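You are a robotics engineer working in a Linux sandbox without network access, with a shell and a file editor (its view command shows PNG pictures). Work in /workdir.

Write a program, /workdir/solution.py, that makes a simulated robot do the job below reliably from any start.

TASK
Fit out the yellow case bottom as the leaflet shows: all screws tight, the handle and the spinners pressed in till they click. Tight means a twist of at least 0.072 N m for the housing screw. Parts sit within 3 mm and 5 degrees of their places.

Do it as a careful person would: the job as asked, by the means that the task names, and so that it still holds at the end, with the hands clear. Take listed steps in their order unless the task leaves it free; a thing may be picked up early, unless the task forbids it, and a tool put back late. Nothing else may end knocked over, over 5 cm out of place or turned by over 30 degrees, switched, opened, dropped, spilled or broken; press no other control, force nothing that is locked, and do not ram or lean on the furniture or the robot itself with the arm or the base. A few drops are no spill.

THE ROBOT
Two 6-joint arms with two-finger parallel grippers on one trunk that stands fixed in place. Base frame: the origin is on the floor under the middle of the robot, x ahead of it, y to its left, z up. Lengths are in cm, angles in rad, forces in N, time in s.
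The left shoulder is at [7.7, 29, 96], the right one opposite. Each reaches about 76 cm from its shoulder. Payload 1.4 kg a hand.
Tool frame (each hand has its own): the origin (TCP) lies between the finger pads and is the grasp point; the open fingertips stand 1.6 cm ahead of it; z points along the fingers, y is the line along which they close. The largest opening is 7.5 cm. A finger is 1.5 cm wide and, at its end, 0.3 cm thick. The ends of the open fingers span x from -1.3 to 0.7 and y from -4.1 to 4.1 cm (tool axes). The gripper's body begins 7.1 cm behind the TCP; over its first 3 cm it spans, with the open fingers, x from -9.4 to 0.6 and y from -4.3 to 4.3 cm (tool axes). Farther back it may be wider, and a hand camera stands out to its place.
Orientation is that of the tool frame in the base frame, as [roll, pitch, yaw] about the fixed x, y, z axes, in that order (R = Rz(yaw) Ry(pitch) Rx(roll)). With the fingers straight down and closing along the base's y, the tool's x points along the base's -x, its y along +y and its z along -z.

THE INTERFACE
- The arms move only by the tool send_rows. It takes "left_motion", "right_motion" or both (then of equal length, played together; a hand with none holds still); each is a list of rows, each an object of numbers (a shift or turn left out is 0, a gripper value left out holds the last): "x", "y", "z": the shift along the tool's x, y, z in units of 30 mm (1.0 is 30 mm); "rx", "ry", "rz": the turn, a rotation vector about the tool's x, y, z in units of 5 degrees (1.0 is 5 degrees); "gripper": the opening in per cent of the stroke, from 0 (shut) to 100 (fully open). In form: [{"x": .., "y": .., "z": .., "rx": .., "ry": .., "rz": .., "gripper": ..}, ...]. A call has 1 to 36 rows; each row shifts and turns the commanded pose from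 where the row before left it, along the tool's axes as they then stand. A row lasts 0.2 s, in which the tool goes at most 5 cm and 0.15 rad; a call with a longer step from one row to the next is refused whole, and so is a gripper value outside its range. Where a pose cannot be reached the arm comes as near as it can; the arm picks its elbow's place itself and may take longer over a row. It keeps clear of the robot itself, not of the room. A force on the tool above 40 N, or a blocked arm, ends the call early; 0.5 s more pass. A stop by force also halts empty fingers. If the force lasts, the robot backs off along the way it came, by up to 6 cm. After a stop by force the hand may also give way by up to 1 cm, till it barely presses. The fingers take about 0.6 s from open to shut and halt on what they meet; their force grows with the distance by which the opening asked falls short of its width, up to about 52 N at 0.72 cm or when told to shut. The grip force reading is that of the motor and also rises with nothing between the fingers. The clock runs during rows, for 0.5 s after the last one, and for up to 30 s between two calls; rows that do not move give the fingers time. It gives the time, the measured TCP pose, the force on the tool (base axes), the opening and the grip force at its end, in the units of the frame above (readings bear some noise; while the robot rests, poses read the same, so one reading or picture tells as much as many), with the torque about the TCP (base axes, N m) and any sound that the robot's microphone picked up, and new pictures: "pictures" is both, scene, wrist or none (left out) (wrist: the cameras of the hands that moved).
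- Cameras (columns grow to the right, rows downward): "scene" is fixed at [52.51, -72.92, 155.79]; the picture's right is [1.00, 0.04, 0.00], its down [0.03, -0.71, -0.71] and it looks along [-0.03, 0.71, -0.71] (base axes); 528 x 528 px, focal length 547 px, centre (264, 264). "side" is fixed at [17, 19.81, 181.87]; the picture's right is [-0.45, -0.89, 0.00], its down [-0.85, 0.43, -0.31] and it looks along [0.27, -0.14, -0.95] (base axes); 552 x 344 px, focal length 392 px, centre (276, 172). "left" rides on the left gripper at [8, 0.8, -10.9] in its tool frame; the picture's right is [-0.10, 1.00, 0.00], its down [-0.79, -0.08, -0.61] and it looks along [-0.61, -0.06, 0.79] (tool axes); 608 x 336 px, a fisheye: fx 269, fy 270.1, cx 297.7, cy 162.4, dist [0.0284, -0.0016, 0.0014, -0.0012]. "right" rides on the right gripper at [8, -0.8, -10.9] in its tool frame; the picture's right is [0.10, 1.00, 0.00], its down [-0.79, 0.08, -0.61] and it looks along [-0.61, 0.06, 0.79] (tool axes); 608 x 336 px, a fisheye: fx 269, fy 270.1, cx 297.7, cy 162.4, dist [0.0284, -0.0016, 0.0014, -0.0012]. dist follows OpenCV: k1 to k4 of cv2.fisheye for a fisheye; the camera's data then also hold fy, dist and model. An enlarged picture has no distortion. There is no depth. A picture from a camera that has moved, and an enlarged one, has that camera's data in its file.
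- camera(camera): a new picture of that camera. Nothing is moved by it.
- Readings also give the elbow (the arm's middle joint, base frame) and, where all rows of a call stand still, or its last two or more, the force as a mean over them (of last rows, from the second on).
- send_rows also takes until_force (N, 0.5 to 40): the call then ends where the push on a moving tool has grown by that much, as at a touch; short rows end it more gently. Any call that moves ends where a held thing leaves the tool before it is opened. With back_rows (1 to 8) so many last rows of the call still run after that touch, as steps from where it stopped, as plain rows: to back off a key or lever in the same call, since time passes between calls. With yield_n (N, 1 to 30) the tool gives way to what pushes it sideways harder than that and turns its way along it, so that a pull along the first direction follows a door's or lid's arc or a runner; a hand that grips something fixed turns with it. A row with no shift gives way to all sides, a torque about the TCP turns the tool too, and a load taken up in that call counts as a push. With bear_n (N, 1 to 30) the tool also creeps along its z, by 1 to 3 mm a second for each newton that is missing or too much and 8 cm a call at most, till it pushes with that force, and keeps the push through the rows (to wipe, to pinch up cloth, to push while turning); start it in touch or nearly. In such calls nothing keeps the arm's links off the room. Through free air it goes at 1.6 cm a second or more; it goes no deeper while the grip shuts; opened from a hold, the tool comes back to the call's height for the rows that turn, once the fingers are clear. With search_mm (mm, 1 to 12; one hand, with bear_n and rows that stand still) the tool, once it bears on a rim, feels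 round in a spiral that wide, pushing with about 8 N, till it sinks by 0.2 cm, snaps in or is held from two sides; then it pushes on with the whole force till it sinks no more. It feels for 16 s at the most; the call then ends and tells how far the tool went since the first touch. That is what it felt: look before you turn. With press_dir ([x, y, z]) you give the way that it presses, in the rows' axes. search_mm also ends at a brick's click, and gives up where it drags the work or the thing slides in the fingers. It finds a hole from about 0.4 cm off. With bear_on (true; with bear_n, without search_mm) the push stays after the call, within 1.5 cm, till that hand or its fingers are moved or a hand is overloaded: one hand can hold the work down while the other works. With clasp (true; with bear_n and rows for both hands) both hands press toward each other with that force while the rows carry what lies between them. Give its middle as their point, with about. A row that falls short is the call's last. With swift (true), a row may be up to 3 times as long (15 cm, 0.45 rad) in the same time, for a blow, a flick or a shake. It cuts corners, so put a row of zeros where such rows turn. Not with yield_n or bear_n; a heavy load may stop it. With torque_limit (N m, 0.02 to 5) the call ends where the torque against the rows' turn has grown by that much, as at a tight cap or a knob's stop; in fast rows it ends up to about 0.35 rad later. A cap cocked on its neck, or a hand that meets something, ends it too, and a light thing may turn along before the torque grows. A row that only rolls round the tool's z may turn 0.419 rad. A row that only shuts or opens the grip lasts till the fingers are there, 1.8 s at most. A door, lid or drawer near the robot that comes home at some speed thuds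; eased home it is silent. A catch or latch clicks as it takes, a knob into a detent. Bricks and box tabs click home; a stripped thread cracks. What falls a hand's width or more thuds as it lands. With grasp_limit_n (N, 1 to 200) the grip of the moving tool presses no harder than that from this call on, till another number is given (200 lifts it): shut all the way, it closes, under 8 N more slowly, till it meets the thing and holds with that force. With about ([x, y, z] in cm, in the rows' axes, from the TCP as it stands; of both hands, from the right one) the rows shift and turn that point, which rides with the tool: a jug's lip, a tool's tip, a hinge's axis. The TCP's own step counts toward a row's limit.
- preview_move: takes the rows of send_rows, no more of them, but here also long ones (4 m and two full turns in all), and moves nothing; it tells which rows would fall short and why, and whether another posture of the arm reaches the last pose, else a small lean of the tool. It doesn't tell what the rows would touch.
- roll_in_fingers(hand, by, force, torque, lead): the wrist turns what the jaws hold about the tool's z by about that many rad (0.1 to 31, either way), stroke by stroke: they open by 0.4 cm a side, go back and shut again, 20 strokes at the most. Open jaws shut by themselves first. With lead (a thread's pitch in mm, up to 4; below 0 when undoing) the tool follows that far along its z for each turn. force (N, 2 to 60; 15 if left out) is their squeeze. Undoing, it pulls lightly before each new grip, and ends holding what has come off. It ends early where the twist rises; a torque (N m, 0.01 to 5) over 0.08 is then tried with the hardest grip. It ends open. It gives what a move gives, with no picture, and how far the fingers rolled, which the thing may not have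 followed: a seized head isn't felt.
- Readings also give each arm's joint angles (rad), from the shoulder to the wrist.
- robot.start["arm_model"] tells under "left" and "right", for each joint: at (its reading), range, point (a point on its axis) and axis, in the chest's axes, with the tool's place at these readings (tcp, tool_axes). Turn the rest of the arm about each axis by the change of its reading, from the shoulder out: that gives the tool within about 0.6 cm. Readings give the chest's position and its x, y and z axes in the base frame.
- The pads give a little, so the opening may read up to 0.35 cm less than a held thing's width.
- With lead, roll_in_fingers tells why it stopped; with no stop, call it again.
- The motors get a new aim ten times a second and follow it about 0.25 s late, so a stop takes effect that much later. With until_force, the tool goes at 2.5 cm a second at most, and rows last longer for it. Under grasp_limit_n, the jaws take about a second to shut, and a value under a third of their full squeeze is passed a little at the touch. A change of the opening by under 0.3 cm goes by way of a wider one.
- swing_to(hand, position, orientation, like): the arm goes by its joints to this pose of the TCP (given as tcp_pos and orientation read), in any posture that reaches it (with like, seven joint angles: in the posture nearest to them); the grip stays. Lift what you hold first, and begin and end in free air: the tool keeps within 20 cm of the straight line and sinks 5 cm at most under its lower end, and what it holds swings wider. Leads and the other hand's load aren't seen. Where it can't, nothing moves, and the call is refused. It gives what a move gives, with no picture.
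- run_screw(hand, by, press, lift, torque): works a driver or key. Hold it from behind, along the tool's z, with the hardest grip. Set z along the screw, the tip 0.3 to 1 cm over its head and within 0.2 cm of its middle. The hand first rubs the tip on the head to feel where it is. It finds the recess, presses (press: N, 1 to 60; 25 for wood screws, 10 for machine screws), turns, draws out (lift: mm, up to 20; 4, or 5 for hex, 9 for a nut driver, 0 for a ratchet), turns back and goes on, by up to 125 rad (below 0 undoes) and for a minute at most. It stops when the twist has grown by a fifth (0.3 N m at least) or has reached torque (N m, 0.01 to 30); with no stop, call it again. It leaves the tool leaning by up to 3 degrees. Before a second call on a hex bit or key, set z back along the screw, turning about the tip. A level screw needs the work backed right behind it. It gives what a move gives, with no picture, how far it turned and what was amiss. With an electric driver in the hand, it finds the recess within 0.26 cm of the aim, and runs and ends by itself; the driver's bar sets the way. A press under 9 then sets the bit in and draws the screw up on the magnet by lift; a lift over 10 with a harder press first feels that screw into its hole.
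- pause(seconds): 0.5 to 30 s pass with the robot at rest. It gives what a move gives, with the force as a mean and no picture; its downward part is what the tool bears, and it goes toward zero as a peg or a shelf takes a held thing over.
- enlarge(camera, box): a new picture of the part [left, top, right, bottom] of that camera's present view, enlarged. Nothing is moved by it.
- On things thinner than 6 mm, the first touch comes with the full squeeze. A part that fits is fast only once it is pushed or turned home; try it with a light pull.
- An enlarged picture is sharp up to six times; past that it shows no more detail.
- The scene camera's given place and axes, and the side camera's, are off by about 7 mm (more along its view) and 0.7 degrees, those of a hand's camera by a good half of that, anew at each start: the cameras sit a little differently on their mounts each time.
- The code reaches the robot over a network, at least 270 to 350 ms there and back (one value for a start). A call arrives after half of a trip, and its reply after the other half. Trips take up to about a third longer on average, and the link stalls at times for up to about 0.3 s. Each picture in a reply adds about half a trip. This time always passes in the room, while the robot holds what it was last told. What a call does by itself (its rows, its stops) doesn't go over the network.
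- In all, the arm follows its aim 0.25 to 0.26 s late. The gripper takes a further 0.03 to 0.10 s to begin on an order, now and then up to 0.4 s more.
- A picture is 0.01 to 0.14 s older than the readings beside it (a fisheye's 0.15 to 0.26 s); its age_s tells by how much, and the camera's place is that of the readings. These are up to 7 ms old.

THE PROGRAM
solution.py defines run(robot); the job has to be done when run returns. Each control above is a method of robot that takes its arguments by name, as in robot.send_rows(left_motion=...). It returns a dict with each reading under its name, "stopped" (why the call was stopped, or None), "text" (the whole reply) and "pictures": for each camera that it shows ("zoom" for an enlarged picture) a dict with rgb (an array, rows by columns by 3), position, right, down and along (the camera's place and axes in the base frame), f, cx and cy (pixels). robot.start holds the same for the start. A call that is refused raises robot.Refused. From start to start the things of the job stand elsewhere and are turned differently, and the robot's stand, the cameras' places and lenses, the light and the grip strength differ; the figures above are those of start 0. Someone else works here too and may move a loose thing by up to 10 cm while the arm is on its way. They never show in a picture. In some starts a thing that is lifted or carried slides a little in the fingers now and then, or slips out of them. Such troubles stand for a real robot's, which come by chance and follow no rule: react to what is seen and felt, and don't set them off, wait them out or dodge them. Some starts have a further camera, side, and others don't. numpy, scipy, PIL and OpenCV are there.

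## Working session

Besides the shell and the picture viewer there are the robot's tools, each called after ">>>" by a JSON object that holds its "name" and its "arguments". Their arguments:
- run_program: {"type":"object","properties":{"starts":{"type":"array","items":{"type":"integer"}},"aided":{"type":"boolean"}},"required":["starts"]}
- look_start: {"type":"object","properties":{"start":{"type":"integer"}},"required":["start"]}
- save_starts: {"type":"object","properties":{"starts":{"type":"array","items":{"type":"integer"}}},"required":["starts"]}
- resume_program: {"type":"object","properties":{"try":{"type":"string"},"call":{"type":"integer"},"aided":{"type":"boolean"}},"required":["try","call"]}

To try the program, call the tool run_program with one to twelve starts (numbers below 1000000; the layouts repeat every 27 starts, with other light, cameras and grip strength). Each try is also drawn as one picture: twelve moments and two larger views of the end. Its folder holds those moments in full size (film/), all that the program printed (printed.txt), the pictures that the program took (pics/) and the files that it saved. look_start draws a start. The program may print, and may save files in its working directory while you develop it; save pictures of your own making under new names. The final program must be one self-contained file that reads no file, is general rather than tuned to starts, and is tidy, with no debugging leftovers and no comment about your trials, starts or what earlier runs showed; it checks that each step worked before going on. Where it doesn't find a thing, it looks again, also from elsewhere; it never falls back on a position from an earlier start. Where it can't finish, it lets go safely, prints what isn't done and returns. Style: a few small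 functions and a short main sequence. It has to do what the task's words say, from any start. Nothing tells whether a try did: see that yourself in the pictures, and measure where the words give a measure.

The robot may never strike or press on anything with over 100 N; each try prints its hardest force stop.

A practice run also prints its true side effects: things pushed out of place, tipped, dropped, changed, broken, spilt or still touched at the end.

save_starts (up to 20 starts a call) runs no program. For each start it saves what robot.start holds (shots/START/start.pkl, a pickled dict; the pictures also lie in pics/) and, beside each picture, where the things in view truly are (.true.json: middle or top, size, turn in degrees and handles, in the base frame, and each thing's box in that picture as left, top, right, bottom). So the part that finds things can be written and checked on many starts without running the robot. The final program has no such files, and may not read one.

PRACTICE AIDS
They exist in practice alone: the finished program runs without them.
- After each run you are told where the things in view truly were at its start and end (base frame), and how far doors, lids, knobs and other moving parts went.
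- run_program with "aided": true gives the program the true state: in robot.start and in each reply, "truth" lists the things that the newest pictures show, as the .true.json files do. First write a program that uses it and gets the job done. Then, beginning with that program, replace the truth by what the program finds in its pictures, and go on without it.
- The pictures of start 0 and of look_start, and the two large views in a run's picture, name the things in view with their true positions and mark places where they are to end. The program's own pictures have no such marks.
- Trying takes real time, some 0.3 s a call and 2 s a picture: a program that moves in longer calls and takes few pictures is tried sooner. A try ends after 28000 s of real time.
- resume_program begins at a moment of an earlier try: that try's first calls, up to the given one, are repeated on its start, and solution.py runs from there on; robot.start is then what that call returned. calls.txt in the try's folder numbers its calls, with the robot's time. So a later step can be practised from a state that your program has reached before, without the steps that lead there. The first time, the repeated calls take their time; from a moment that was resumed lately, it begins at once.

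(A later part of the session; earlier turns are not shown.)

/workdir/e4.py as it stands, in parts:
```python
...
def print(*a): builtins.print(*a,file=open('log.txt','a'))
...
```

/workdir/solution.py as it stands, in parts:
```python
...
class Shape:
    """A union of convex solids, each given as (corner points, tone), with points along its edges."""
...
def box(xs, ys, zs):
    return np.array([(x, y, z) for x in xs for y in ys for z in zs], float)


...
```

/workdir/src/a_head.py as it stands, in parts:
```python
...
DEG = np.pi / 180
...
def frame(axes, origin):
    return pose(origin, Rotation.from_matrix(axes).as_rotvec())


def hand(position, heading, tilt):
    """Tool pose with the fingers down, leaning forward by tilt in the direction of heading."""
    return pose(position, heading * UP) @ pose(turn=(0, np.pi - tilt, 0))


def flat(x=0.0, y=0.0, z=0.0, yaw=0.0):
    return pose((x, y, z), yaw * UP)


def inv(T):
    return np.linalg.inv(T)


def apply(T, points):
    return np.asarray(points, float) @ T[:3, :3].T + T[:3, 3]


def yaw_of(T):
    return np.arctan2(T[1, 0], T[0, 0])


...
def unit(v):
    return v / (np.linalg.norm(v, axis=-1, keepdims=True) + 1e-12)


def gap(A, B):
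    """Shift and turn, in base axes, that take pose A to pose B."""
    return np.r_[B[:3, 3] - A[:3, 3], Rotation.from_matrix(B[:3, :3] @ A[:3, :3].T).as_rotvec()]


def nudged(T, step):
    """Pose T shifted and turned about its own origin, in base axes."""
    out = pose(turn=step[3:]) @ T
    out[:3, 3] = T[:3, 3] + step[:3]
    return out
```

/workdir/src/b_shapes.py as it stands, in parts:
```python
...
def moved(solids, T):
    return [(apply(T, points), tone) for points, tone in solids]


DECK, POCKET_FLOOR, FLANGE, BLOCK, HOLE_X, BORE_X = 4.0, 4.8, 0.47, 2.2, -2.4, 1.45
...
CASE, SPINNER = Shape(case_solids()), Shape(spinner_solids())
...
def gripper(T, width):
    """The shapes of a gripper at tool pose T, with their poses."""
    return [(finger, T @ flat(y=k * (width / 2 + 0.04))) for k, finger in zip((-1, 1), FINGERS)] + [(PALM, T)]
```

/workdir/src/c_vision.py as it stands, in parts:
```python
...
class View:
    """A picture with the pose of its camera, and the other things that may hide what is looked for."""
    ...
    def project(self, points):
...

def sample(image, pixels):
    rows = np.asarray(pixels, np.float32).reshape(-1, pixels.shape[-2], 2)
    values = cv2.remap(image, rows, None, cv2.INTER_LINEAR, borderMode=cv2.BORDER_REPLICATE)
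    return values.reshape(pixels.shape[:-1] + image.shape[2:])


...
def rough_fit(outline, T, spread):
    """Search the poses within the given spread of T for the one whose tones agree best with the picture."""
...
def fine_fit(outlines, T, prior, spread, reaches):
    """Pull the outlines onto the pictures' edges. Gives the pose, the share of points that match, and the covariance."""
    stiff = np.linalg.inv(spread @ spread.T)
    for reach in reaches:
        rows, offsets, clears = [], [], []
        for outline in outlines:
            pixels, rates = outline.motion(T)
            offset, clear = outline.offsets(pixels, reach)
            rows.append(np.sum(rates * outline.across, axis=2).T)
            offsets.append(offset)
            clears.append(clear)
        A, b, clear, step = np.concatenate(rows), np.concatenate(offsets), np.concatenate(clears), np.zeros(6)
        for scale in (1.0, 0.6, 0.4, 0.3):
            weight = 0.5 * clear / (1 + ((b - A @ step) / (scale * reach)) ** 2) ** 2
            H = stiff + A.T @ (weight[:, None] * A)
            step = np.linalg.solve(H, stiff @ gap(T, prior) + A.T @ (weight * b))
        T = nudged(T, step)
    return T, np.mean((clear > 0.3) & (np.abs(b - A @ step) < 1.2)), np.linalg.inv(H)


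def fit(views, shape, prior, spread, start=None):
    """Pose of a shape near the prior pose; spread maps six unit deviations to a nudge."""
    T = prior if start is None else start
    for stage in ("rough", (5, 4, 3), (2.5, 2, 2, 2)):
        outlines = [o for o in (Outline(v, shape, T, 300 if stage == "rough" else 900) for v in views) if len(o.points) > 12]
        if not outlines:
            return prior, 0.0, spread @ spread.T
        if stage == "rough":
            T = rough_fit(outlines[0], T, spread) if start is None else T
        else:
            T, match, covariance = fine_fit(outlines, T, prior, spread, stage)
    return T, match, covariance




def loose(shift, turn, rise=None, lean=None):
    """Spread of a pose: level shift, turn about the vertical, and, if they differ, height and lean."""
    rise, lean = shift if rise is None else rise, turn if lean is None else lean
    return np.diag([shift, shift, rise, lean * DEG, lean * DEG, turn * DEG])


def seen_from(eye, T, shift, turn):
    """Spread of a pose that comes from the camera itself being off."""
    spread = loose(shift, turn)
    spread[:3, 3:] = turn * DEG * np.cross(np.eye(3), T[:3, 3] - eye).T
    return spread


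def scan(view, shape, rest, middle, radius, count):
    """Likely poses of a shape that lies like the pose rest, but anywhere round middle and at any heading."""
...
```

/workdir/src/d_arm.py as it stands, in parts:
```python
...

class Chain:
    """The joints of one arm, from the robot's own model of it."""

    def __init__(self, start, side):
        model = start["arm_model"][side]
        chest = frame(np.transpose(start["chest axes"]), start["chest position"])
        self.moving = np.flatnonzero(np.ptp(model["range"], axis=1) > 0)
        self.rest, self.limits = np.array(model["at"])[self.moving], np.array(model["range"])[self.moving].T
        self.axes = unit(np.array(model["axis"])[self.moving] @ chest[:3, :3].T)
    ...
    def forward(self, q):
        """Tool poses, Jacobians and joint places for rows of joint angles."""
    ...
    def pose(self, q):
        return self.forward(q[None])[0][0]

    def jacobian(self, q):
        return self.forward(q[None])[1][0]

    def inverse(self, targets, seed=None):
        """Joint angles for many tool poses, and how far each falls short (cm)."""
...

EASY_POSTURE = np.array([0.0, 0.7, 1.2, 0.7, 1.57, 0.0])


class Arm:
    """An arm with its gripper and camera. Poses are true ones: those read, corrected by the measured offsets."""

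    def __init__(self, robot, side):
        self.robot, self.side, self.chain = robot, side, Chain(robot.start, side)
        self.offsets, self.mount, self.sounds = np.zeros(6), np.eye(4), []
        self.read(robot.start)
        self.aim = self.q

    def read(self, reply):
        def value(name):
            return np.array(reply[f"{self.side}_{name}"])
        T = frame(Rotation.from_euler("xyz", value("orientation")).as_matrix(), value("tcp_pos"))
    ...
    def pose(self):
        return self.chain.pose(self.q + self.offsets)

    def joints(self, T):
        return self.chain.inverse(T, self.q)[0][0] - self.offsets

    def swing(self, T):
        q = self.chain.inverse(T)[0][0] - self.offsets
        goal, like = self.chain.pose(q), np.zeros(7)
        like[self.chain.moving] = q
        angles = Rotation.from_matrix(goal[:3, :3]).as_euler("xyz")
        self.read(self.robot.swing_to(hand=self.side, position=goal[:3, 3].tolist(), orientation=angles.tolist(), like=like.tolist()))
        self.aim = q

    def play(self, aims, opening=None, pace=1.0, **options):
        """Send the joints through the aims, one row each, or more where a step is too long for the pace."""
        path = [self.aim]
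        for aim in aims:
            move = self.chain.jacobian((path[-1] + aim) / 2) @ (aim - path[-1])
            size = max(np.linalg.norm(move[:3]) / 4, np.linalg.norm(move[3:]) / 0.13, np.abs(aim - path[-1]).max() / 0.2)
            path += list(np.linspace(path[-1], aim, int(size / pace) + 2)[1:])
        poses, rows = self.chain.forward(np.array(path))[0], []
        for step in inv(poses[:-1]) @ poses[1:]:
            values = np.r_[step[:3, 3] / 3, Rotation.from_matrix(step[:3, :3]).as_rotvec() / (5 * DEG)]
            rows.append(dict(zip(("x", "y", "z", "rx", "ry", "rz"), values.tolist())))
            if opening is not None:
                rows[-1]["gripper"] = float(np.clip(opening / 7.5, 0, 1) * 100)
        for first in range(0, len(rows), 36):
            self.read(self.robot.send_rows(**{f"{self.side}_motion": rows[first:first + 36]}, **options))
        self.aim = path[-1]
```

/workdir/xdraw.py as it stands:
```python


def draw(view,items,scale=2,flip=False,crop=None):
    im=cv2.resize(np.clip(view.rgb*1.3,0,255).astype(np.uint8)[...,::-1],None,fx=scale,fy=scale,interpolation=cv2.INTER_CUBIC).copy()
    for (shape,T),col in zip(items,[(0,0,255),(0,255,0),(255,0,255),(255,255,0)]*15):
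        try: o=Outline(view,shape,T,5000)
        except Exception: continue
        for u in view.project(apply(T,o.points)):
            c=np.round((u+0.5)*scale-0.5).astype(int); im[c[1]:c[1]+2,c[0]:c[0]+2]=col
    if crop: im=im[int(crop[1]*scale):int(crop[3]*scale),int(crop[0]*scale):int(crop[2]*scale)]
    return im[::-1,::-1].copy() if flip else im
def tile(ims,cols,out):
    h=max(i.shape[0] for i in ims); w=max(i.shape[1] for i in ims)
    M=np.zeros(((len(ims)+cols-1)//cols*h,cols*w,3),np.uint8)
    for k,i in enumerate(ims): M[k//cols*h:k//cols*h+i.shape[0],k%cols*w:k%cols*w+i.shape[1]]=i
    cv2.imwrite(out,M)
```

```bash
cd /workdir && python3 - <<'E'
s=open('/workdir/src/d_arm.py').read()
s=s.replace('''EASY_POSTURE = np.array([0.0, 0.7, 1.2, 0.7, 1.57, 0.0])

''','''def shaken(aims, levels):
    """Aims with a to-and-fro of every joint added, which frees the joints from their friction."""
    return aims + np.outer(levels * (-1.0) ** np.arange(len(levels)), FRICTION)

''').replace('''class Chain:''','''EASY_POSTURE = np.array([0.0, 0.7, 1.2, 0.7, 1.57, 0.0])
STIFFNESS = np.array([8000, 8000, 8000, 1000, 1000, 1000])  # N cm per rad
FRICTION = np.array([0.006, 0.018, -0.018, 0.01, 0.01, 0.01])  # rad by which a joint trails its aim
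PLAY = np.array([0.12, 0.04, 0.04, 0.04, 0.12, 0.12]) * DEG  # slack that the readings don't show
WIDE = 7.5


class Chain:''').replace("opening / 7.5","opening / WIDE")
s=s.replace("self.offsets, self.mount, self.sounds = np.zeros(6), np.eye(4), []","self.offsets, self.sag, self.mount = np.zeros(6), np.zeros(6), np.eye(4)\n        self.held, self.grip, self.parked = None, np.eye(4), False")
s=s.replace('''        self.aim = self.q

''','''        self.aim = self.q
        self.lens = inv(self.pose) @ camera_pose(robot.start["pictures"][side])
        self.fisheye = View(robot.start["pictures"][side], np.eye(4))

''',1)
s=s.replace('''    def joints(self, T):
        return self.chain.inverse(T, self.q)[0][0] - self.offsets
''','''    def aims(self, poses, forces=(0, 0, 0), at=None):
        """Aims for the joints that bring the tool to the poses, there to push with the forces at a point."""
        q = self.chain.inverse(poses, self.q)[0]
        T, J, _ = self.chain.forward(q)
        forces = np.atleast_2d(forces) + np.zeros((len(q), 3))
        torques = np.cross(0 * T[:, :3, 3] if at is None else at - T[:, :3, 3], forces)
        return q - self.offsets + self.sag + (np.c_[forces, torques][:, None] @ J)[:, 0] / STIFFNESS
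''')
s=s.replace("self.aim = q\n\n    def play","self.aim, self.parked = q, False\n\n    def play").replace("        self.aim = path[-1]\n","        self.aim, self.parked = path[-1], False\n")
s+='''
    def settle(self, T, within=0.07, tries=4):
        """Come to rest at T in free air, as exactly as the readings tell."""
        for _ in range(tries):
            aim = self.aims(T)
            self.play(shaken(aim, np.linspace(1.7, 0, 9)))
            self.sag += 0.5 * np.clip(aim[0] - self.sag - self.q, -0.012, 0.012)
            if np.linalg.norm(gap(self.pose, T)[:3] * (1, 1, 0.6)) < within:
                return

    def set_fingers(self, opening, force=200):
        self.play([self.aim] * 2, opening, grasp_limit_n=force)

    def picture(self, point=None, radius=None):
        """The hand camera's whole picture, or one enlarged round a point, and the camera's true pose."""
        if point is None:
            picture = self.robot.camera(camera=self.side)["pictures"][self.side]
        else:
            local = apply(inv(self.pose @ self.mount @ self.lens), point)
            size = self.fisheye.size
            half = np.clip(self.fisheye.focal[0] * np.arctan(radius / np.linalg.norm(local)), 45, size[1] / 2 - 1)
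            centre = np.clip(self.fisheye.project(local), half, size - half - 1)
            corners = np.r_[centre - half, centre + half].astype(int).tolist()
            picture = self.robot.enlarge(camera=self.side, box=corners)["pictures"]["zoom"]
        return picture, self.pose @ self.mount @ inv(self.chain.pose(self.q)) @ camera_pose(picture)
'''
open('/workdir/src/d_arm.py','w').write(s)
s=open('/workdir/src/c_vision.py').read()
s=s.replace('''def sample(''','''def camera_pose(picture):
    return frame(np.transpose([picture["right"], picture["down"], picture["along"]]), picture["position"])


def sample(''',1)
s=s.replace('''def fit(views, shape, prior, spread, start=None):
    """Pose of a shape near the prior pose; spread maps six unit deviations to a nudge."""
    T = prior if start is None else start
''','''def fit(views, shape, prior, spread, start=None, rough=True):
    """Pose of a shape near the prior pose; spread maps six unit deviations to a nudge."""
    T = prior if start is None else start
''').replace('''for stage in ("rough", (5, 4, 3), (2.5, 2, 2, 2)):''','''for stage in ("rough", (5, 4, 3), (2.5, 2, 2, 2))[not rough:]:''').replace("T = rough_fit(outlines[0], T, spread) if start is None else T","T = rough_fit(outlines[0], T, spread)")
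s=s.replace('''def loose(''','''def best_fit(views, shape, prior, spread, enough=0.7, tries=5):
    """Like fit, but from further first guesses for as long as the outline matches poorly."""
    best, draws = fit(views, shape, prior, spread), np.random.default_rng(1)
    for k in range(tries):
        if best[1] < enough:
            start = prior if k == 0 else nudged(best[0] if k % 2 else prior, spread @ draws.standard_normal(6) * 0.6)
            best = max(best, fit(views, shape, prior, spread, start, rough=k > 0), key=lambda found: found[1])
    return best


def loose(''',1)
open('/workdir/src/c_vision.py','w').write(s)
s=open('/workdir/src/a_head.py').read()
s+='''

def raised(T, height):
    return flat(z=height) @ T


def between(A, B, count):
    """So many poses on the straight way from A to B, the last being B."""
    return np.array([nudged(A, gap(A, B) * (k + 1) / count) for k in range(count)])
'''
open('/workdir/src/a_head.py','w').write(s)
E
cat > src/e_bench.py <<'E'


# ---------------------------------------------------------------- the bench and what is on it

class Trouble(Exception):
    """A step didn't work out."""


class Thing:
    """A thing with its pose T, and the thing that it sits on or in (None: the table or a hand)."""

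    def __init__(self, name, shape, T, base=None):
        self.name, self.shape, self.T, self.base = name, shape, T, base


def hand_points(width):
    """Points on the skin of a gripper, in its tool frame; the fingers' ends come first."""
    ends = [(x, k * (width / 2 + y), z) for k in (-1, 1) for z, thick in ((1.6, 0.25), (0.7, 0.4), (-0.2, 0.55), (-1, 0.7))
            for x in np.linspace(0.6, -0.6 - 0.85 * (1.6 - z), 3) for y in (0, thick)]
    blades = [(x, k * (width / 2 + y), z) for k in (-1, 1) for z, thick in ((-2.5, 1.3), (-4, 1.9), (-5.3, 2.4))
              for x in np.linspace(0.6, -0.6 - 0.85 * (1.6 - z), 3) for y in (0, thick)]
    body = box((0.6, -4.4, -9.4), (-4.5, -1.5, 1.5, 4.5), (-5.5, -10, -16))
    camera = np.array([8, 0, -10.9]) + box((-1.4, 1.4), (-2.1, 0, 2.1), (-2.6, 0.2)) @ pose(turn=(0, -0.66, 0))[:3, :3].T
    return np.array(ends), np.vstack([blades, body, camera])


class Bench:
    """Both arms and all that is known of the things on the table."""

    def __init__(self, robot):
        self.robot, self.things, self.table = robot, [], 74.0
        self.arms = self.left, self.right = Arm(robot, "left"), Arm(robot, "right")

    def add(self, name, shape, T, base=None):
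        self.things.append(Thing(name, shape, T, base))
        return self.things[-1]

    def riders(self, thing):
        direct = [other for other in self.things if other.base is thing]
        return direct + [rider for other in direct for rider in self.riders(other)]

    def put(self, thing, T):
        """Note a new pose of a thing; what sits on it goes along."""
        change = T @ inv(thing.T)
        for other in [thing] + self.riders(thing):
            other.T = change @ other.T

    def upright(self, thing):
        return flat(*thing.T[:2, 3], self.table, yaw_of(thing.T))

    def clearance(self, points, without=()):
        """Least distance of each set of points from the table and the things."""
        least = points[..., 2] - self.table
        for thing in self.things:
            if thing not in without:
                local, shape = apply(inv(thing.T), points), thing.shape
                near = np.all((local > shape.low - 4) & (local < shape.high + 4), axis=-1)
                beyond = np.maximum(shape.boxes[:, 0] - local[near, None], local[near, None] - shape.boxes[:, 1])
                distance = np.linalg.norm(np.maximum(beyond, 0), axis=2) + np.minimum(beyond.max(axis=2), 0)
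                least[near] = np.minimum(least[near], distance.min(axis=1))
        return least.min(axis=-1)

    # ---- moving about

    def room(self, arm, poses):
        """Clearance of the hand and what it holds at each of the poses."""
        points = np.vstack(hand_points(arm.width))
        if arm.held:
            points = np.vstack([points, apply(arm.grip, arm.held.shape.points[::7])])
        return self.clearance(placed(poses, points), [arm.held])

    def park(self, arm):
        if not arm.parked:
            side = 1 if arm is self.left else -1
            self.travel(arm, raised(arm.pose, 4), make_way=False)
            self.travel(arm, hand((26, side * 42, 101), side * 0.5, 0), make_way=False)
            arm.swing(hand((26, side * 42, 101), side * 0.5, 0))
            arm.parked = True

    def travel(self, arm, T, opening=None, make_way=True):
        """Go to T, up and over whatever is in the way, with the other arm stood aside."""
        if make_way:
            self.park(self.right if arm is self.left else self.left)
        here, aim = arm.pose, arm.aims(T)[0]
        needed = min(2.0, *(self.room(arm, np.array([here, T])) - 0.1))
        for top in min(here[2, 3], T[2, 3]) + np.arange(0, 30, 1.5):
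            ends = [raised(end, max(0, top - end[2, 3])) for end in (here, T)]
            up, down = arm.aims(between(here, ends[0], 2)), arm.aims(between(T, ends[1], 2))[::-1]
            room = self.room(arm, arm.chain.forward(np.linspace(up[-1], down[0], 30) + arm.offsets)[0])
            if room.min() > needed and (room[3:-3].min() > 2.0 or np.linalg.norm(gap(here, T)[:2]) < 3):
                break
        aims = [*up] * int(ends[0][2, 3] > here[2, 3]) + [*down] * int(ends[1][2, 3] > T[2, 3]) + [aim]
        arm.play(aims, opening, pace=0.6 if arm.held else 0.9)

    def viewpoint(self, arm, point, distance, turn=0.0, least_tilt=0):
        """The steepest pose in reach from which the hand camera sees a point just clear of the fingers."""
        outward = point - arm.chain.points[0]
        heading, sight = np.arctan2(outward[1], outward[0]) + turn, arm.lens[:3, 3] + distance * unit(np.array([-0.45, 0, 1]))
        poses = np.array([hand(point, heading, tilt * DEG) @ pose(-sight) for tilt in range(least_tilt, 65, 5)])
        q, short = arm.chain.inverse(poses)
        return poses[np.argmin(short + (q[:, 2] < 0.45) + (self.room(arm, poses) < 3) * 5 + 0.01 * np.arange(len(poses)))]

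    # ---- looking

    def look(self, arm, point=None, radius=None):
        picture, camera = arm.picture(point, radius)
        if arm.held:
            arm.held.T = arm.pose @ arm.grip
        view = View(picture, camera)
        view.gripper = gripper(arm.pose, arm.width)
        return view

    def measure(self, view, thing, prior, spread, enough=0.7, shape=None):
        """Fit a thing in a view, where the gripper and the other things may hide parts of it."""
        change, riders = prior @ inv(thing.T), self.riders(thing)
        view.others = view.gripper + [(other.shape, change @ other.T if other in riders else other.T) for other in self.things
                                      if other is not thing and not (shape and other in riders)]
        return best_fit([view], shape or thing.shape, prior, spread, enough)


def placed(poses, points):
    return points @ poses[:, :3, :3].transpose(0, 2, 1) + poses[:, None, :3, 3]


def find_case(bench):
    """Roughly place the case from the room's cameras, with the arms out of the way if need be."""
    pictures = [bench.robot.start["pictures"]["scene"]]
    for _ in range(3):
        for picture in pictures:
            view = View(picture, camera_pose(picture))
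            for guess in scan(view, CASE, flat(z=bench.table), (55, 0), 35, 2):
                T, match, _ = fit([view], CASE, guess, loose(2, 6, 1.5, 1))
                if match > 0.5:
                    return bench.add("case", CASE, flat(*T[:2, 3], bench.table, yaw_of(T) % np.pi - np.pi))
        for arm in bench.arms:
            bench.park(arm)
        pictures = [bench.robot.camera(camera=name)["pictures"][name] for name in ("scene", "left", "right")]
    raise Trouble("the case is not to be seen")


def measure_mount(arm, views):
    """Where the camera really sits on the hand, from the fingers in its pictures."""
    shapes = gripper(np.eye(4), arm.width)
    fingers = Shape([solid for shape, T in shapes[:2] for solid in moved(shape.solids, T)], 0.15)
    for view in views:
        view.others = shapes[2:]
    arm.mount = inv(best_fit(views, fingers, np.eye(4), seen_from(arm.lens[:3, 3], np.eye(4), 0.4, 0.4), 0.6)[0])


def solve_offsets(bench, case, sightings):
    """Joint offsets of both arms and the pose of the case that agree best with all sightings of it."""
    start = np.r_[case.T[:3, 3], yaw_of(case.T)]

    def misses(x):
        out = [x[:12] / (1.5 * DEG), (x[12:] - start) / (2, 2, 1, 2 * DEG)]
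        for arm, q, seen, whiten in sightings:
            offsets = x[:6] if arm is bench.left else x[6:12]
            out.append(whiten @ gap(arm.chain.pose(q + offsets) @ seen, flat(*x[12:])))
        return np.concatenate(out)
    x = least_squares(misses, np.r_[bench.left.offsets, bench.right.offsets, start], loss="soft_l1", f_scale=2, x_scale="jac").x
    bench.left.offsets, bench.right.offsets, bench.table, case.T = x[:6], x[6:12], x[14], flat(*x[12:])


def calibrate(bench, case):
    """Each hand camera looks at the case from several sides, to learn how far the readings are off."""
    sightings = []
    for arm, end in ((bench.left, -1), (bench.right, 1)):
        tour = [((end * 4, 0), 34, 0, 0), ((end * 9, -4), 24, 0.5, 0), ((end * 9, 3), 24, -0.5, 10),
                ((0, 0), 24, 0, 35), ((end * 6, -3), 22, end * 0.9, 20), ((-end * 4, -2), 24, -end * 0.3, 20)]
        for spot, distance, turn, tilt in tour:
            goal, first = bench.viewpoint(arm, apply(case.T, (*spot, DECK)), distance, turn, tilt), not arm.offsets.any()
            if first:
                bench.park(bench.right if arm is bench.left else bench.left)
                arm.swing(goal)
            else:
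                bench.travel(arm, goal)
            picture, camera = arm.picture()
            if first:
                measure_mount(arm, [View(picture, inv(arm.pose @ arm.mount) @ camera)])
                camera = arm.pose @ arm.mount @ inv(arm.chain.pose(arm.q)) @ camera_pose(picture)
            view = View(picture, camera, gripper(arm.pose, arm.width))
            T, match, covariance = best_fit([view], CASE, case.T, seen_from(view.eye, case.T, *((1.5, 3) if first else (0.6, 1))), 0.75, 10)
            if match > 0.6:
                slack = arm.chain.jacobian(arm.q) * PLAY
                slack[:3] += np.cross(slack[3:].T, T[:3, 3] - arm.pose[:3, 3]).T
                noise = 4 * covariance + slack @ slack.T + loose(0.03, 0.05) ** 2
                sightings.append((arm, arm.q, inv(arm.pose) @ T, inv(np.linalg.cholesky(noise))))
                solve_offsets(bench, case, sightings)
        if sum(sighting[0] is arm for sighting in sightings) < 3:
            raise Trouble(f"the {arm.side} hand's camera doesn't make out the case")
E
cat > xh.py <<'E'


import pickle, time, os
np.set_printoptions(precision=2, suppress=True, linewidth=220)
def log(*a):
    with open('log.txt','a') as f: print(*a,file=f)
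NFIT=[0]; CLOCK=[0]
_best_fit=best_fit
def best_fit(views,shape,prior,spread,enough=0.7,tries=5):
    t=time.time(); r=_best_fit(views,shape,prior,spread,enough,tries); NFIT[0]+=1
    name=[k for k,v in globals().items() if v is shape]; d=gap(prior,r[0]); d[3:]/=DEG
    log('   fit%03d'%NFIT[0],name[0] if name else 'x','t=%.0f m=%.2f'%(CLOCK[0],r[1]),'d',d,'sd',np.sqrt(np.diag(r[2]))[:3],'%.1fs'%(time.time()-t))
    cv2.imwrite('fit%03d.jpg'%NFIT[0],draw(views[0],[(shape,r[0])],1 if views[0].dist is None else 1.5,True))
    return r
_read=Arm.read
def read(self,reply):
    _read(self,reply); CLOCK[0]=reply.get('t',0)
    if reply.get('stopped'): log('   STOPPED',reply['t'],reply['stopped'])
    extra=[l for l in reply['text'].split('\n') if not l.startswith(('left','right','chest','t:'))] if reply.get('t',0)>0 else []
    if any(extra): log('   TEXT',reply['t'],extra)
Arm.read=read
E
cat > e7.py <<'E'
_solve=solve_offsets
def solve_offsets(bench,case,sightings):
    _solve(bench,case,sightings); log('off',bench.left.offsets/DEG,bench.right.offsets/DEG,case.T[:3,3],yaw_of(case.T)/DEG)
    pickle.dump([(a.side,a.mount,q,s,w) for a,q,s,w in sightings],open('cal.pkl','wb')); SS[:]=sightings
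SS=[]
def run(robot):
    bench=Bench(robot); case=find_case(bench); calibrate(bench,case)
    for arm,q,seen,w in SS:
        P=arm.chain.pose(q+arm.offsets); d=gap(P,case.T@inv(seen)); d[3:]/=DEG; log('res',arm.side,d)
    for arm in bench.arms: log('mount',gap(np.eye(4),arm.mount)*[1,1,1,57,57,57])
    for arm,s in((bench.right,-1),(bench.left,1)):
        for k,pt in enumerate([(45,s*30,74),(62,s*32,74)]):
            bench.travel(arm,bench.viewpoint(arm,np.array(pt,float),34)); pic,cam=arm.picture()
            pickle.dump((pic,cam,arm.pose,arm.width,case.T),open(f'survey_{arm.side}{k}.pkl','wb'))
    bench.park(bench.left)
E
cat > mk.sh <<'E'
#!/bin/bash
cd /workdir; cat src/*.py xdraw.py xh.py "$@" > solution.py; python3 -m py_compile solution.py
E
./mk.sh e7.py
cat > fake.py <<'E'
# kinematic stand-in for the robot, to catch slips in the code before a run
import pickle,sys
exec(open('/workdir/solution.py').read())
class Fake:
    class Refused(Exception): pass
    def __init__(s,n):
        s.start=pickle.load(open(f'/workdir/shots/{n}/start.pkl','rb')); s.r=dict(s.start); s.ch={h:Chain(s.start,h) for h in('left','right')}
        s.T={h:frame(Rotation.from_euler('xyz',s.r[h+'_orientation']).as_matrix(),s.r[h+'_tcp_pos']) for h in s.ch}
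    def out(s,h):
        q,e=s.ch[h].inverse(s.T[h]); j=np.zeros(7); j[s.ch[h].moving]=q[0]
        if e[0]>0.1: print('short',e)
        s.r.update({h+'_tcp_pos':s.T[h][:3,3].tolist(),h+'_orientation':Rotation.from_matrix(s.T[h][:3,:3]).as_euler('xyz').tolist(),h+'_joint angles':j.tolist(),'text':''}); return dict(s.r)
    def swing_to(s,hand,position,orientation,like): s.T[hand]=frame(Rotation.from_euler('xyz',orientation).as_matrix(),position); print('swing',hand,np.array(position)); return s.out(hand)
    def send_rows(s,**k):
        h='left' if 'left_motion' in k else 'right'; zs=[]
        for r in k[h+'_motion']:
            assert np.linalg.norm([r['x'],r['y'],r['z']])*3<5 and np.linalg.norm([r['rx'],r['ry'],r['rz']])*5*DEG<.15
            s.T[h]=s.T[h]@pose(3*np.array([r['x'],r['y'],r['z']]),5*DEG*np.array([r['rx'],r['ry'],r['rz']])); zs.append(s.T[h][2,3])
        print('rows',h,len(zs),s.T[h][:3,3],'z %.1f..%.1f'%(min(zs),max(zs)),'tilt %.0f'%(np.arccos(-s.T[h][2,2])/DEG)); return s.out(h)
    def camera(s,camera):
        p=dict(s.start['pictures'][camera]); T0=frame(Rotation.from_euler('xyz',s.start[camera+'_orientation']).as_matrix(),s.start[camera+'_tcp_pos']); C=s.T[camera]@inv(T0)@camera_pose(p)
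        p.update(position=C[:3,3],right=C[:3,0],down=C[:3,1],along=C[:3,2]); return {'pictures':{camera:p}}
    def enlarge(s,camera,box): return {'pictures':{'zoom':s.camera(camera)['pictures'][camera]}}
_bf=best_fit
def best_fit(views,shape,prior,spread,enough=0.7,tries=5):
    _best_fit(views,shape,prior,spread,0,0); return prior,0.9,loose(.02,.05)**2
os.chdir('/tmp'); run(Fake(int(sys.argv[1])))
E
time python3 fake.py 0
```

```text
rows right 2 [ 27.01 -45.21 102.09] z 100.1..102.1 tilt 1
rows right 5 [ 26. -42. 101.] z 101.0..101.9 tilt 0
swing right [ 26. -42. 101.]
swing left [46.41 10.42 96.71]
swing left [48.79 11.27 88.73]
swing left [54.75 14.93 88.08]
swing left [47.81  6.26 85.91]
swing left [50.52 13.1  86.21]
swing left [47.36  0.08 87.64]
rows left 2 [47.36  0.08 91.64] z 89.6..91.6 tilt 20
rows left 15 [ 26.  42. 101.] z 92.7..101.0 tilt 0
swing left [ 26.  42. 101.]
swing right [45.02 -5.76 95.81]
swing right [48.42 -7.54 88.72]
swing right [52.13 -4.81 87.62]
swing right [48.12 -0.53 85.87]
swing right [50.44 -6.6  86.19]
swing right [47.03  5.74 87.11]
rows right 11 [ 39.02 -29.25  94.04] z 87.8..94.0 tilt 0
rows right 4 [ 52.66 -30.91  92.7 ] z 92.7..94.1 tilt 10
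rows right 3 [ 53.5  -30.93  96.72] z 94.1..96.7 tilt 12
rows right 9 [ 26. -42. 101.] z 98.1..101.8 tilt 0
swing right [ 26. -42. 101.]
rows left 6 [39.07 29.21 94.05] z 94.0..100.1 tilt 0
rows left 4 [52.72 30.88 92.71] z 92.7..94.1 tilt 10
rows left 3 [53.78 30.9  96.75] z 94.1..96.8 tilt 13
rows left 9 [ 26.  42. 101.] z 98.1..101.9 tilt 0
swing left [ 26.  42. 101.]
real	0m8.812s
user	0m13.655s
sys	0m1.072s
```

>>> {"name": "run_program", "arguments": {"starts": [0,7,9,12], "aided": true}}

```text
start 0: the program ran to its end; ended at 78 s after 44 calls; force stops 0; side effects: none; picture: runs/011_start0/film.png
truly, at the start (base frame, cm): case bottom middle [54.6, 3.3, 76.6], turned -92.0 degrees; swivel bush middle [46.1, -20.1, 75.2], turned -87.0 degrees; swivel bush middle [46.3, -24.1, 75.2], turned -87.0 degrees; wheel housing middle [50.6, 28.9, 75.1], turned -95.0 degrees; wheel housing middle [49.1, 40.1, 75.1], turned 83.0 degrees; swivel bush middle [46.5, -28.1, 75.2], turned -87.0 degrees; wheel housing middle [61.0, 26.5, 75.1], turned -86.0 degrees; swivel bush middle [46.8, -32.1, 75.2], turned -87.0 degrees; wheel housing middle [66.4, 37.5, 75.1], turned 74.0 degrees; housing screw middle [36.6, -26.3, 75.2], turned -73.0 degrees; twin spinner middle [59.4, -24.4, 78.3], turned -121.0 degrees; housing screw middle [37.7, -30.1, 75.2], turned -73.0 degrees; twin spinner middle [54.7, -32.1, 78.3], turned -121.0 degrees; housing screw middle [38.9, -33.9, 75.2], turned -73.0 degrees; twin spinner middle [67.1, -29.1, 78.3], turned -121.0 degrees; housing screw middle [40.0, -37.8, 75.2], turned -73.0 degrees
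truly, at the end (base frame, cm): case bottom middle [54.6, 3.3, 76.6], turned -92.0 degrees; swivel bush middle [46.1, -20.1, 75.2], turned -87.0 degrees; swivel bush middle [46.3, -24.1, 75.2], turned -87.0 degrees; wheel housing middle [50.6, 28.9, 75.1], turned -95.0 degrees; wheel housing middle [49.1, 40.1, 75.1], turned 83.0 degrees; swivel bush middle [46.5, -28.1, 75.2], turned -87.0 degrees; wheel housing middle [61.0, 26.5, 75.1], turned -86.0 degrees; swivel bush middle [46.8, -32.1, 75.2], turned -87.0 degrees; wheel housing middle [66.4, 37.5, 75.1], turned 74.0 degrees; twin spinner middle [59.4, -24.4, 78.3], turned -121.0 degrees; housing screw middle [37.7, -30.1, 75.2], turned -73.0 degrees; twin spinner middle [54.7, -32.1, 78.3], turned -121.0 degrees; twin spinner middle [67.1, -29.1, 78.3], turned -121.0 degrees; housing screw middle [40.0, -37.8, 75.2], turned -73.0 degrees; twin spinner middle [62.4, -36.8, 78.3], turned -121.0 degrees; grab handle middle [41.6, 36.8, 75.6], turned -88.0 degrees

start 7: the program ran to its end; ended at 87 s after 44 calls; force stops 0; side effects: none; picture: runs/011_start7/film.png
truly, at the start (base frame, cm): case bottom middle [56.7, 4.1, 76.6], turned -94.0 degrees; swivel bush middle [47.0, -21.3, 75.2], turned -85.0 degrees; swivel bush middle [47.3, -25.3, 75.2], turned -85.0 degrees; wheel housing middle [53.6, 28.4, 75.1], turned -96.0 degrees; wheel housing middle [51.9, 39.5, 75.1], turned 92.0 degrees; swivel bush middle [47.6, -29.3, 75.2], turned -85.0 degrees; wheel housing middle [63.9, 30.8, 75.1], turned -83.0 degrees; swivel bush middle [47.9, -33.3, 75.2], turned -85.0 degrees; wheel housing middle [76.6, 33.6, 75.1], turned 126.0 degrees; twin spinner middle [57.0, -28.3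, 78.3], turned -104.0 degrees; twin spinner middle [54.7, -37.0, 78.3], turned -104.0 degrees; twin spinner middle [65.7, -30.6, 78.3], turned -104.0 degrees; twin spinner middle [63.4, -39.3, 78.3], turned -104.0 degrees; grab handle middle [44.0, 29.8, 75.6], turned -80.0 degrees; cross screwdriver middle [41.5, 2.5, 75.5], turned -89.0 degrees; screw rack middle [40.1, -29.2, 74.6], turned -82.0 degrees
truly, at the end (base frame, cm): case bottom middle [56.7, 4.1, 76.6], turned -94.0 degrees; swivel bush middle [47.0, -21.3, 75.2], turned -85.0 degrees; swivel bush middle [47.3, -25.3, 75.2], turned -85.0 degrees; wheel housing middle [53.6, 28.4, 75.1], turned -96.0 degrees; wheel housing middle [51.9, 39.5, 75.1], turned 92.0 degrees; swivel bush middle [47.6, -29.3, 75.2], turned -85.0 degrees; wheel housing middle [63.9, 30.8, 75.1], turned -83.0 degrees; swivel bush middle [47.9, -33.3, 75.2], turned -85.0 degrees; wheel housing middle [76.6, 33.6, 75.1], turned 126.0 degrees; housing screw middle [39.2, -23.3, 75.2], turned -82.0 degrees; twin spinner middle [57.0, -28.3, 78.3], turned -104.0 degrees; twin spinner middle [54.7, -37.0, 78.3], turned -104.0 degrees; twin spinner middle [65.7, -30.6, 78.3], turned -104.0 degrees; twin spinner middle [63.4, -39.3, 78.3], turned -104.0 degrees; grab handle middle [44.0, 29.8, 75.6], turned -80.0 degrees; screw rack middle [40.1, -29.2, 74.6], turned -82.0 degrees

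start 9: the program ran to its end; ended at 79 s after 44 calls; force stops 0; side effects: none; picture: runs/011_start9/film.png
truly, at the start (base frame, cm): case bottom middle [54.6, -9.5, 76.6], turned -95.0 degrees; swivel bush middle [49.9, -31.5, 75.2], turned -84.0 degrees; swivel bush middle [50.3, -35.5, 75.2], turned -84.0 degrees; wheel housing middle [50.9, 17.1, 75.1], turned -103.0 degrees; wheel housing middle [48.7, 27.2, 75.1], turned 101.0 degrees; swivel bush middle [50.7, -39.5, 75.2], turned -84.0 degrees; wheel housing middle [62.1, 15.2, 75.1], turned -120.0 degrees; swivel bush middle [51.1, -43.5, 75.2], turned -84.0 degrees; wheel housing middle [58.5, 28.8, 75.1], turned 102.0 degrees; twin spinner middle [57.1, -36.1, 78.3], turned -92.0 degrees; twin spinner middle [56.8, -45.1, 78.3], turned -92.0 degrees; twin spinner middle [66.1, -36.4, 78.3], turned -92.0 degrees; twin spinner middle [65.8, -45.4, 78.3], turned -92.0 degrees; grab handle middle [38.1, 15.5, 75.6], turned -99.0 degrees; screw rack middle [37.1, -41.5, 74.6], turned -99.0 degrees; cross screwdriver middle [38.5, -7.3, 75.5], turned -91.0 degrees
truly, at the end (base frame, cm): case bottom middle [54.6, -9.5, 76.6], turned -95.0 degrees; swivel bush middle [49.9, -31.5, 75.2], turned -84.0 degrees; swivel bush middle [50.3, -35.5, 75.2], turned -84.0 degrees; wheel housing middle [50.9, 17.1, 75.1], turned -103.0 degrees; wheel housing middle [48.7, 27.2, 75.1], turned 101.0 degrees; swivel bush middle [50.7, -39.5, 75.2], turned -84.0 degrees; wheel housing middle [62.1, 15.2, 75.1], turned -120.0 degrees; swivel bush middle [51.1, -43.5, 75.2], turned -84.0 degrees; wheel housing middle [58.5, 28.8, 75.1], turned 102.0 degrees; twin spinner middle [57.1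, -36.1, 78.3], turned -92.0 degrees; twin spinner middle [56.8, -45.1, 78.3], turned -92.0 degrees; twin spinner middle [66.1, -36.4, 78.3], turned -92.0 degrees; twin spinner middle [65.8, -45.4, 78.3], turned -92.0 degrees; grab handle middle [38.1, 15.5, 75.6], turned -99.0 degrees; screw rack middle [37.1, -41.5, 74.6], turned -99.0 degrees; bush rack middle [50.5, -37.5, 74.6], turned -84.0 degrees

start 12: the program crashed; ended at 36 s after 18 calls; force stops 0; side effects: none; picture: runs/011_start12/film.png
truly, at the start (base frame, cm): case bottom middle [55.2, 2.3, 76.6], turned -93.0 degrees; swivel bush middle [45.9, -20.6, 75.2], turned -89.0 degrees; swivel bush middle [45.9, -24.6, 75.2], turned -89.0 degrees; wheel housing middle [50.5, 29.6, 75.1], turned -121.0 degrees; wheel housing middle [53.7, 42.0, 75.1], turned 58.0 degrees; swivel bush middle [46.0, -28.6, 75.2], turned -89.0 degrees; wheel housing middle [71.5, 28.7, 75.1], turned -102.0 degrees; swivel bush middle [46.0, -32.6, 75.2], turned -89.0 degrees; wheel housing middle [70.9, 39.1, 75.1], turned 115.0 degrees; twin spinner middle [56.4, -27.5, 78.3], turned -110.0 degrees; twin spinner middle [53.2, -36.0, 78.3], turned -110.0 degrees; twin spinner middle [64.8, -30.6, 78.3], turned -110.0 degrees; housing screw middle [39.9, -32.7, 75.2], turned -95.0 degrees; twin spinner middle [61.7, -39.1, 78.3], turned -110.0 degrees; grab handle middle [38.0, 30.4, 75.6], turned -101.0 degrees; cross screwdriver middle [38.2, 4.6, 75.5], turned -82.0 degrees
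truly, at the end (base frame, cm): case bottom middle [55.2, 2.3, 76.6], turned -93.0 degrees; swivel bush middle [45.9, -20.6, 75.2], turned -89.0 degrees; swivel bush middle [45.9, -24.6, 75.2], turned -89.0 degrees; wheel housing middle [50.5, 29.6, 75.1], turned -121.0 degrees; wheel housing middle [53.7, 42.0, 75.1], turned 58.0 degrees; swivel bush middle [46.0, -28.6, 75.2], turned -89.0 degrees; wheel housing middle [71.5, 28.7, 75.1], turned -102.0 degrees; swivel bush middle [46.0, -32.6, 75.2], turned -89.0 degrees; wheel housing middle [70.9, 39.1, 75.1], turned 115.0 degrees; housing screw middle [41.0, -20.7, 75.2], turned -95.0 degrees; twin spinner middle [56.4, -27.5, 78.3], turned -110.0 degrees; housing screw middle [40.6, -24.7, 75.2], turned -95.0 degrees; twin spinner middle [53.2, -36.0, 78.3], turned -110.0 degrees; housing screw middle [40.3, -28.7, 75.2], turned -95.0 degrees; twin spinner middle [64.8, -30.6, 78.3], turned -110.0 degrees; housing screw middle [39.9, -32.7, 75.2], turned -95.0 degrees
Traceback (most recent call last):
  File "solution.py", line 808, in run
    bench=Bench(robot); case=find_case(bench); calibrate(bench,case)
                                               ~~~~~~~~~^^^^^^^^^^^^
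  File "solution.py", line 750, in calibrate
    bench.travel(arm, goal)
    ~~~~~~~~~~~~^^^^^^^^^^^
  File "solution.py", line 657, in travel
    self.park(self.right if arm is self.left else self.left)
    ~~~~~~~~~^^^^^^^^^^^^^^^^^^^^^^^^^^^^^^^^^^^^^^^^^^^^^^^
  File "solution.py", line 651, in park
    arm.swing(hand((26, side * 42, 101), side * 0.5, 0))
    ~~~~~~~~~^^^^^^^^^^^^^^^^^^^^^^^^^^^^^^^^^^^^^^^^^^^
  File "solution.py", line 531, in swing
    self.read(self.robot.swing_to(hand=self.side, position=goal[:3, 3].tolist(), orientation=angles.tolist(), like=like.tolist()))
              ~~~~~~~~~~~~~~~~~~~^^^^^^^^^^^^^^^^^^^^^^^^^^^^^^^^^^^^^^^^^^^^^^^^^^^^^^^^^^^^^^^^^^^^^^^^^^^^^^^^^^^^^^^^^^^^^^^^
Refused: it found no way there; nothing moved
```

```bash
cd /workdir && cat runs/011_start0/log.txt; for s in 7 9 12; do echo; grep -v '^off' runs/011_start$s/log.txt | cut -c1-130 | grep -v "m=0.[89]"; grep '^off' runs/011_start$s/log.txt | tail -1; done
```

```text
   fit001 x t=7 m=0.72 d [ 0.33 -0.22 -0.32  0.09 -0.24  0.1 ] sd [0.02 0.01 0.04] 0.1s
   fit002 CASE t=7 m=0.87 d [-0.98  0.27 -0.3   0.25  0.97 -0.88] sd [0.03 0.02 0.04] 0.2s
off [-0.18 -0.17 -0.32 -0.46  0.23  0.2 ] [ 0.  0. -0.  0. -0. -0.] [54.8   3.49 74.13] -93.17686422341458
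   fit003 CASE t=10 m=0.88 d [-0.05 -0.06 -0.07 -0.05  0.45 -0.05] sd [0.02 0.02 0.02] 0.2s
off [-0.1  -0.5  -0.22 -0.48  0.32  0.16] [-0. -0. -0. -0.  0. -0.] [54.83  3.42 74.33] -93.31329853815177
   fit004 CASE t=13 m=0.75 d [ 0.11  0.02  0.07 -0.13 -0.34 -0.04] sd [0.02 0.02 0.02] 0.5s
off [ 0.05 -0.03 -0.46 -0.61  0.41  0.47] [ 0. -0. -0. -0. -0.  0.] [54.93  3.31 74.07] -93.1749442532775
   fit005 CASE t=16 m=0.73 d [ 0.32 -0.41  0.14  0.34 -0.2   0.02] sd [0.02 0.02 0.01] 3.5s
off [ 0.19 -0.92  1.59 -1.78  0.39  1.06] [-0. -0. -0. -0. -0.  0.] [54.72  3.18 73.92] -92.72917669106195
   fit006 CASE t=22 m=0.72 d [-0.06 -0.07  0.02 -0.15 -0.14 -0.03] sd [0.02 0.02 0.02] 2.9s
off [ 0.15 -0.85  1.47 -1.71  0.44  1.16] [-0.  0. -0. -0. -0. -0.] [54.75  3.22 73.91] -92.58909977544167
   fit007 CASE t=27 m=0.78 d [ 0.02 -0.18  0.08  0.04  0.18 -0.14] sd [0.02 0.01 0.02] 0.2s
off [ 0.21 -0.76  1.31 -1.67  0.49  1.4 ] [ 0.  0.  0. -0.  0.  0.] [54.79  3.14 73.93] -92.41849779234306
   fit008 CASE t=38 m=0.90 d [-0.55 -0.34 -0.1   0.76  1.22 -1.31] sd [0.03 0.03 0.04] 0.2s
off [ 0.44 -0.78  1.31 -1.65  0.49  1.39] [ 0.62  0.07 -0.16 -0.49  1.07 -0.75] [54.68  2.94 73.95] -92.65677678256776
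   fit009 CASE t=40 m=0.83 d [ 0.27 -0.04 -0.    0.12 -0.12 -0.16] sd [0.03 0.02 0.03] 0.3s
off [ 0.18 -0.67  1.28 -1.72  0.48  1.39] [ 0.85  0.62 -1.   -0.2   1.16 -0.83] [54.83  3.15 73.88] -92.39355774234326
   fit010 CASE t=44 m=0.79 d [-0.11  0.04  0.12 -0.16  0.14 -0.24] sd [0.02 0.01 0.02] 0.2s
off [ 0.11 -0.79  1.34 -1.67  0.48  1.35] [ 0.86  0.69 -1.13 -0.22  1.14 -0.88] [54.83  3.22 73.94] -92.37294486723714
   fit011 CASE t=48 m=0.72 d [-0.11  0.45  0.13  0.24  0.29  0.34] sd [0.02 0.02 0.02] 2.5s
off [ 0.26 -0.75  1.23 -1.61  0.51  1.49] [ 0.68  0.17 -0.12 -0.77  1.17 -1.03] [54.79  3.1  73.96] -92.36769898880078
   fit012 CASE t=53 m=0.82 d [ 0.32 -0.03 -0.08  0.    0.21 -0.2 ] sd [0.01 0.03 0.02] 0.3s
off [ 0.22 -0.69  1.27 -1.69  0.49  1.41] [ 0.79  0.1   0.06 -0.84  1.24 -0.89] [54.8   3.12 73.89] -92.41746976438462
   fit013 CASE t=57 m=0.77 d [-0.32  0.18  0.02  0.01  0.05  0.03] sd [0.02 0.01 0.02] 0.2s
off [ 0.33 -0.63  1.11 -1.61  0.53  1.6 ] [ 0.61  0.04  0.14 -0.86  1.15 -1.13] [54.8   3.03 73.92] -92.31827437015461
res left [ 0.04 -0.2   0.05  0.06  0.14 -0.05]
res left [-0.06 -0.12  0.09 -0.03 -0.17  0.  ]
res left [-0.08 -0.08  0.03  0.16  0.07  0.03]
res left [ 0.04  0.13 -0.04  0.13 -0.04  0.12]
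res left [ 0.05 -0.03  0.03  0.08  0.02  0.05]
res left [ 0.02  0.14 -0.08  0.05 -0.14  0.14]
res right [0.07 0.07 0.06 0.07 0.1  0.  ]
res right [-0.11  0.12  0.12 -0.09  0.28  0.13]
res right [ 0.08  0.05 -0.09  0.19 -0.06  0.26]
res right [ 0.14 -0.17 -0.1  -0.13 -0.19 -0.23]
res right [-0.3   0.02  0.04  0.   -0.21  0.22]
res right [ 0.2  -0.14 -0.02  0.02 -0.06 -0.01]
mount [-0.33  0.22  0.32 -0.09  0.24 -0.1 ]
mount [0. 0. 0. 0. 0. 0.]

   fit001 x t=7 m=0.72 d [ 0.35 -0.15 -0.56 -0.13 -0.19 -0.  ] sd [0.02 0.01 0.04] 0.3s
   fit002 CASE t=7 m=0.78 d [ 0.37 -1.61  0.18 -2.11 -0.07  2.74] sd [0.03 0.02 0.04] 0.3s
   fit004 CASE t=14 m=0.67 d [ 0.15 -0.21  0.16 -0.36 -0.   -0.1 ] sd [0.02 0.03 0.03] 3.4s
   fit005 CASE t=19 m=0.73 d [-0.2  -0.5   0.35 -0.37  0.16 -0.2 ] sd [0.02 0.02 0.02] 3.0s
   fit006 CASE t=24 m=0.69 d [-0.03 -0.04 -0.02 -0.05 -0.02 -0.05] sd [0.02 0.03 0.02] 1.8s
   fit007 CASE t=30 m=0.73 d [-0.08 -0.24  0.02 -0.11  0.15 -0.07] sd [0.02 0.01 0.02] 2.1s
   fit009 CASE t=46 m=0.28 d [ 0.99 -4.21 -0.68 -3.22 -1.86  0.63] sd [0.06 0.04 0.06] 2.4s
   fit010 CASE t=51 m=0.18 d [-1.04  0.88 -0.2   0.8   0.79 -0.02] sd [0.06 0.04 0.05] 1.8s
   fit011 CASE t=56 m=0.74 d [-0.25 -0.02 -0.2   0.06  0.77  0.46] sd [0.02 0.02 0.02] 2.0s
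   fit013 CASE t=65 m=0.79 d [ 0.1   0.16  0.18 -0.14  0.06  0.02] sd [0.02 0.01 0.02] 0.3s
res left [ 0.08 -0.24  0.1   0.04  0.14 -0.06]
res left [-0.01 -0.15  0.1   0.01 -0.13 -0.05]
res left [-0.17 -0.14 -0.03  0.21  0.21  0.  ]
res left [ 0.07  0.16 -0.06  0.04  0.02  0.09]
res left [ 0.01 -0.02  0.04  0.01  0.06  0.04]
res left [ 0.05  0.14 -0.04  0.13 -0.08  0.07]
res right [ 0.05 -0.02 -0.04  0.15  0.36  0.1 ]
res right [ 0.11 -0.09  0.06  0.02 -0.18 -0.13]
res right [-0.03  0.39  0.06 -0.15 -0.41  0.13]
res right [-0.06 -0.13 -0.12  0.06 -0.07 -0.02]
mount [-0.35  0.14  0.56  0.13  0.19  0.  ]
mount [0. 0. 0. 0. 0. 0.]
off [-1.52 -0.68  0.58  0.84  1.54 -2.22] [ 1.68  0.6  -1.71 -2.11  1.08  4.87] [57.19  6.1  74.25] -91.63515058999609

   fit004 CASE t=14 m=0.69 d [ 0.03  0.2  -0.18  0.37 -0.13  0.16] sd [0.02 0.03 0.02] 3.4s
   fit005 CASE t=18 m=0.75 d [-0.05 -0.1   0.38 -0.07 -0.05  0.23] sd [0.02 0.02 0.01] 2.8s
   fit006 CASE t=24 m=0.75 d [ 0.24 -0.07  0.06  0.07 -0.07 -0.07] sd [0.02 0.03 0.02] 0.2s
   fit007 CASE t=28 m=0.78 d [-0.11 -0.26  0.39 -0.34  0.05  0.11] sd [0.02 0.01 0.01] 0.2s
   fit010 CASE t=46 m=0.75 d [ 0.56 -0.06  0.32 -0.08  0.8  -0.11] sd [0.02 0.01 0.02] 0.2s
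   fit011 CASE t=50 m=0.77 d [ 1.67  1.29  1.02  0.28 -0.68  0.03] sd [0.02 0.01 0.01] 0.3s
res left [-0.13 -0.3   0.19  0.32 -0.09  0.18]
res left [ 0.07  0.09  0.05  0.22 -0.25  0.18]
res left [-0.01 -0.14  0.17 -0.15 -0.09  0.02]
res left [ 0.05  0.05 -0.25  0.06 -0.03 -0.14]
res left [-0.13 -0.04  0.04 -0.14 -0.    0.09]
res left [ 0.06  0.18 -0.34  0.26 -0.07 -0.08]
res right [ 0.18  0.07  0.23 -0.14  0.45 -0.18]
res right [ 0.25  0.2   0.33 -0.14  0.25 -0.09]
res right [-0.55  0.2  -0.06 -0.04 -0.25 -0.03]
res right [-0.31 -0.4  -0.45 -0.4   0.84 -0.19]
res right [ 0.32  0.15  0.13 -0.03  0.34  0.01]
res right [-0.08 -0.07 -0.01 -0.04 -0.18 -0.23]
mount [ 0.18 -0.27  0.08 -0.19  0.33  0.11]
mount [0. 0. 0. 0. 0. 0.]
off [-2.83  0.63  0.48  1.13 -2.1  -0.49] [ 1.14 -0.61  1.37 -4.12  0.35  0.84] [55.41 -8.14 73.69] -92.98935050828656

   fit003 CASE t=10 m=0.12 d [-0.3   0.36 -0.15 -0.35  0.2   2.19] sd [0.07 0.05 0.07] 2.4s
   fit004 CASE t=16 m=0.72 d [ 2.91 -0.78  3.28 -0.94 -3.4   0.26] sd [0.02 0.02 0.02] 3.0s
   fit005 CASE t=20 m=0.19 d [-0.25  0.85  0.56 -0.58 -1.06  1.74] sd [0.08 0.04 0.04] 3.4s
   fit006 CASE t=26 m=0.74 d [ 0.78  0.21  0.56 -0.18 -3.63  0.15] sd [0.02 0.02 0.02] 1.8s
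off [ -0.3    9.78   2.91 -18.14  -0.55   0.89] [ 0.  0. -0. -0.  0. -0.] [58.84  1.71 64.42] -93.24210641706823
```

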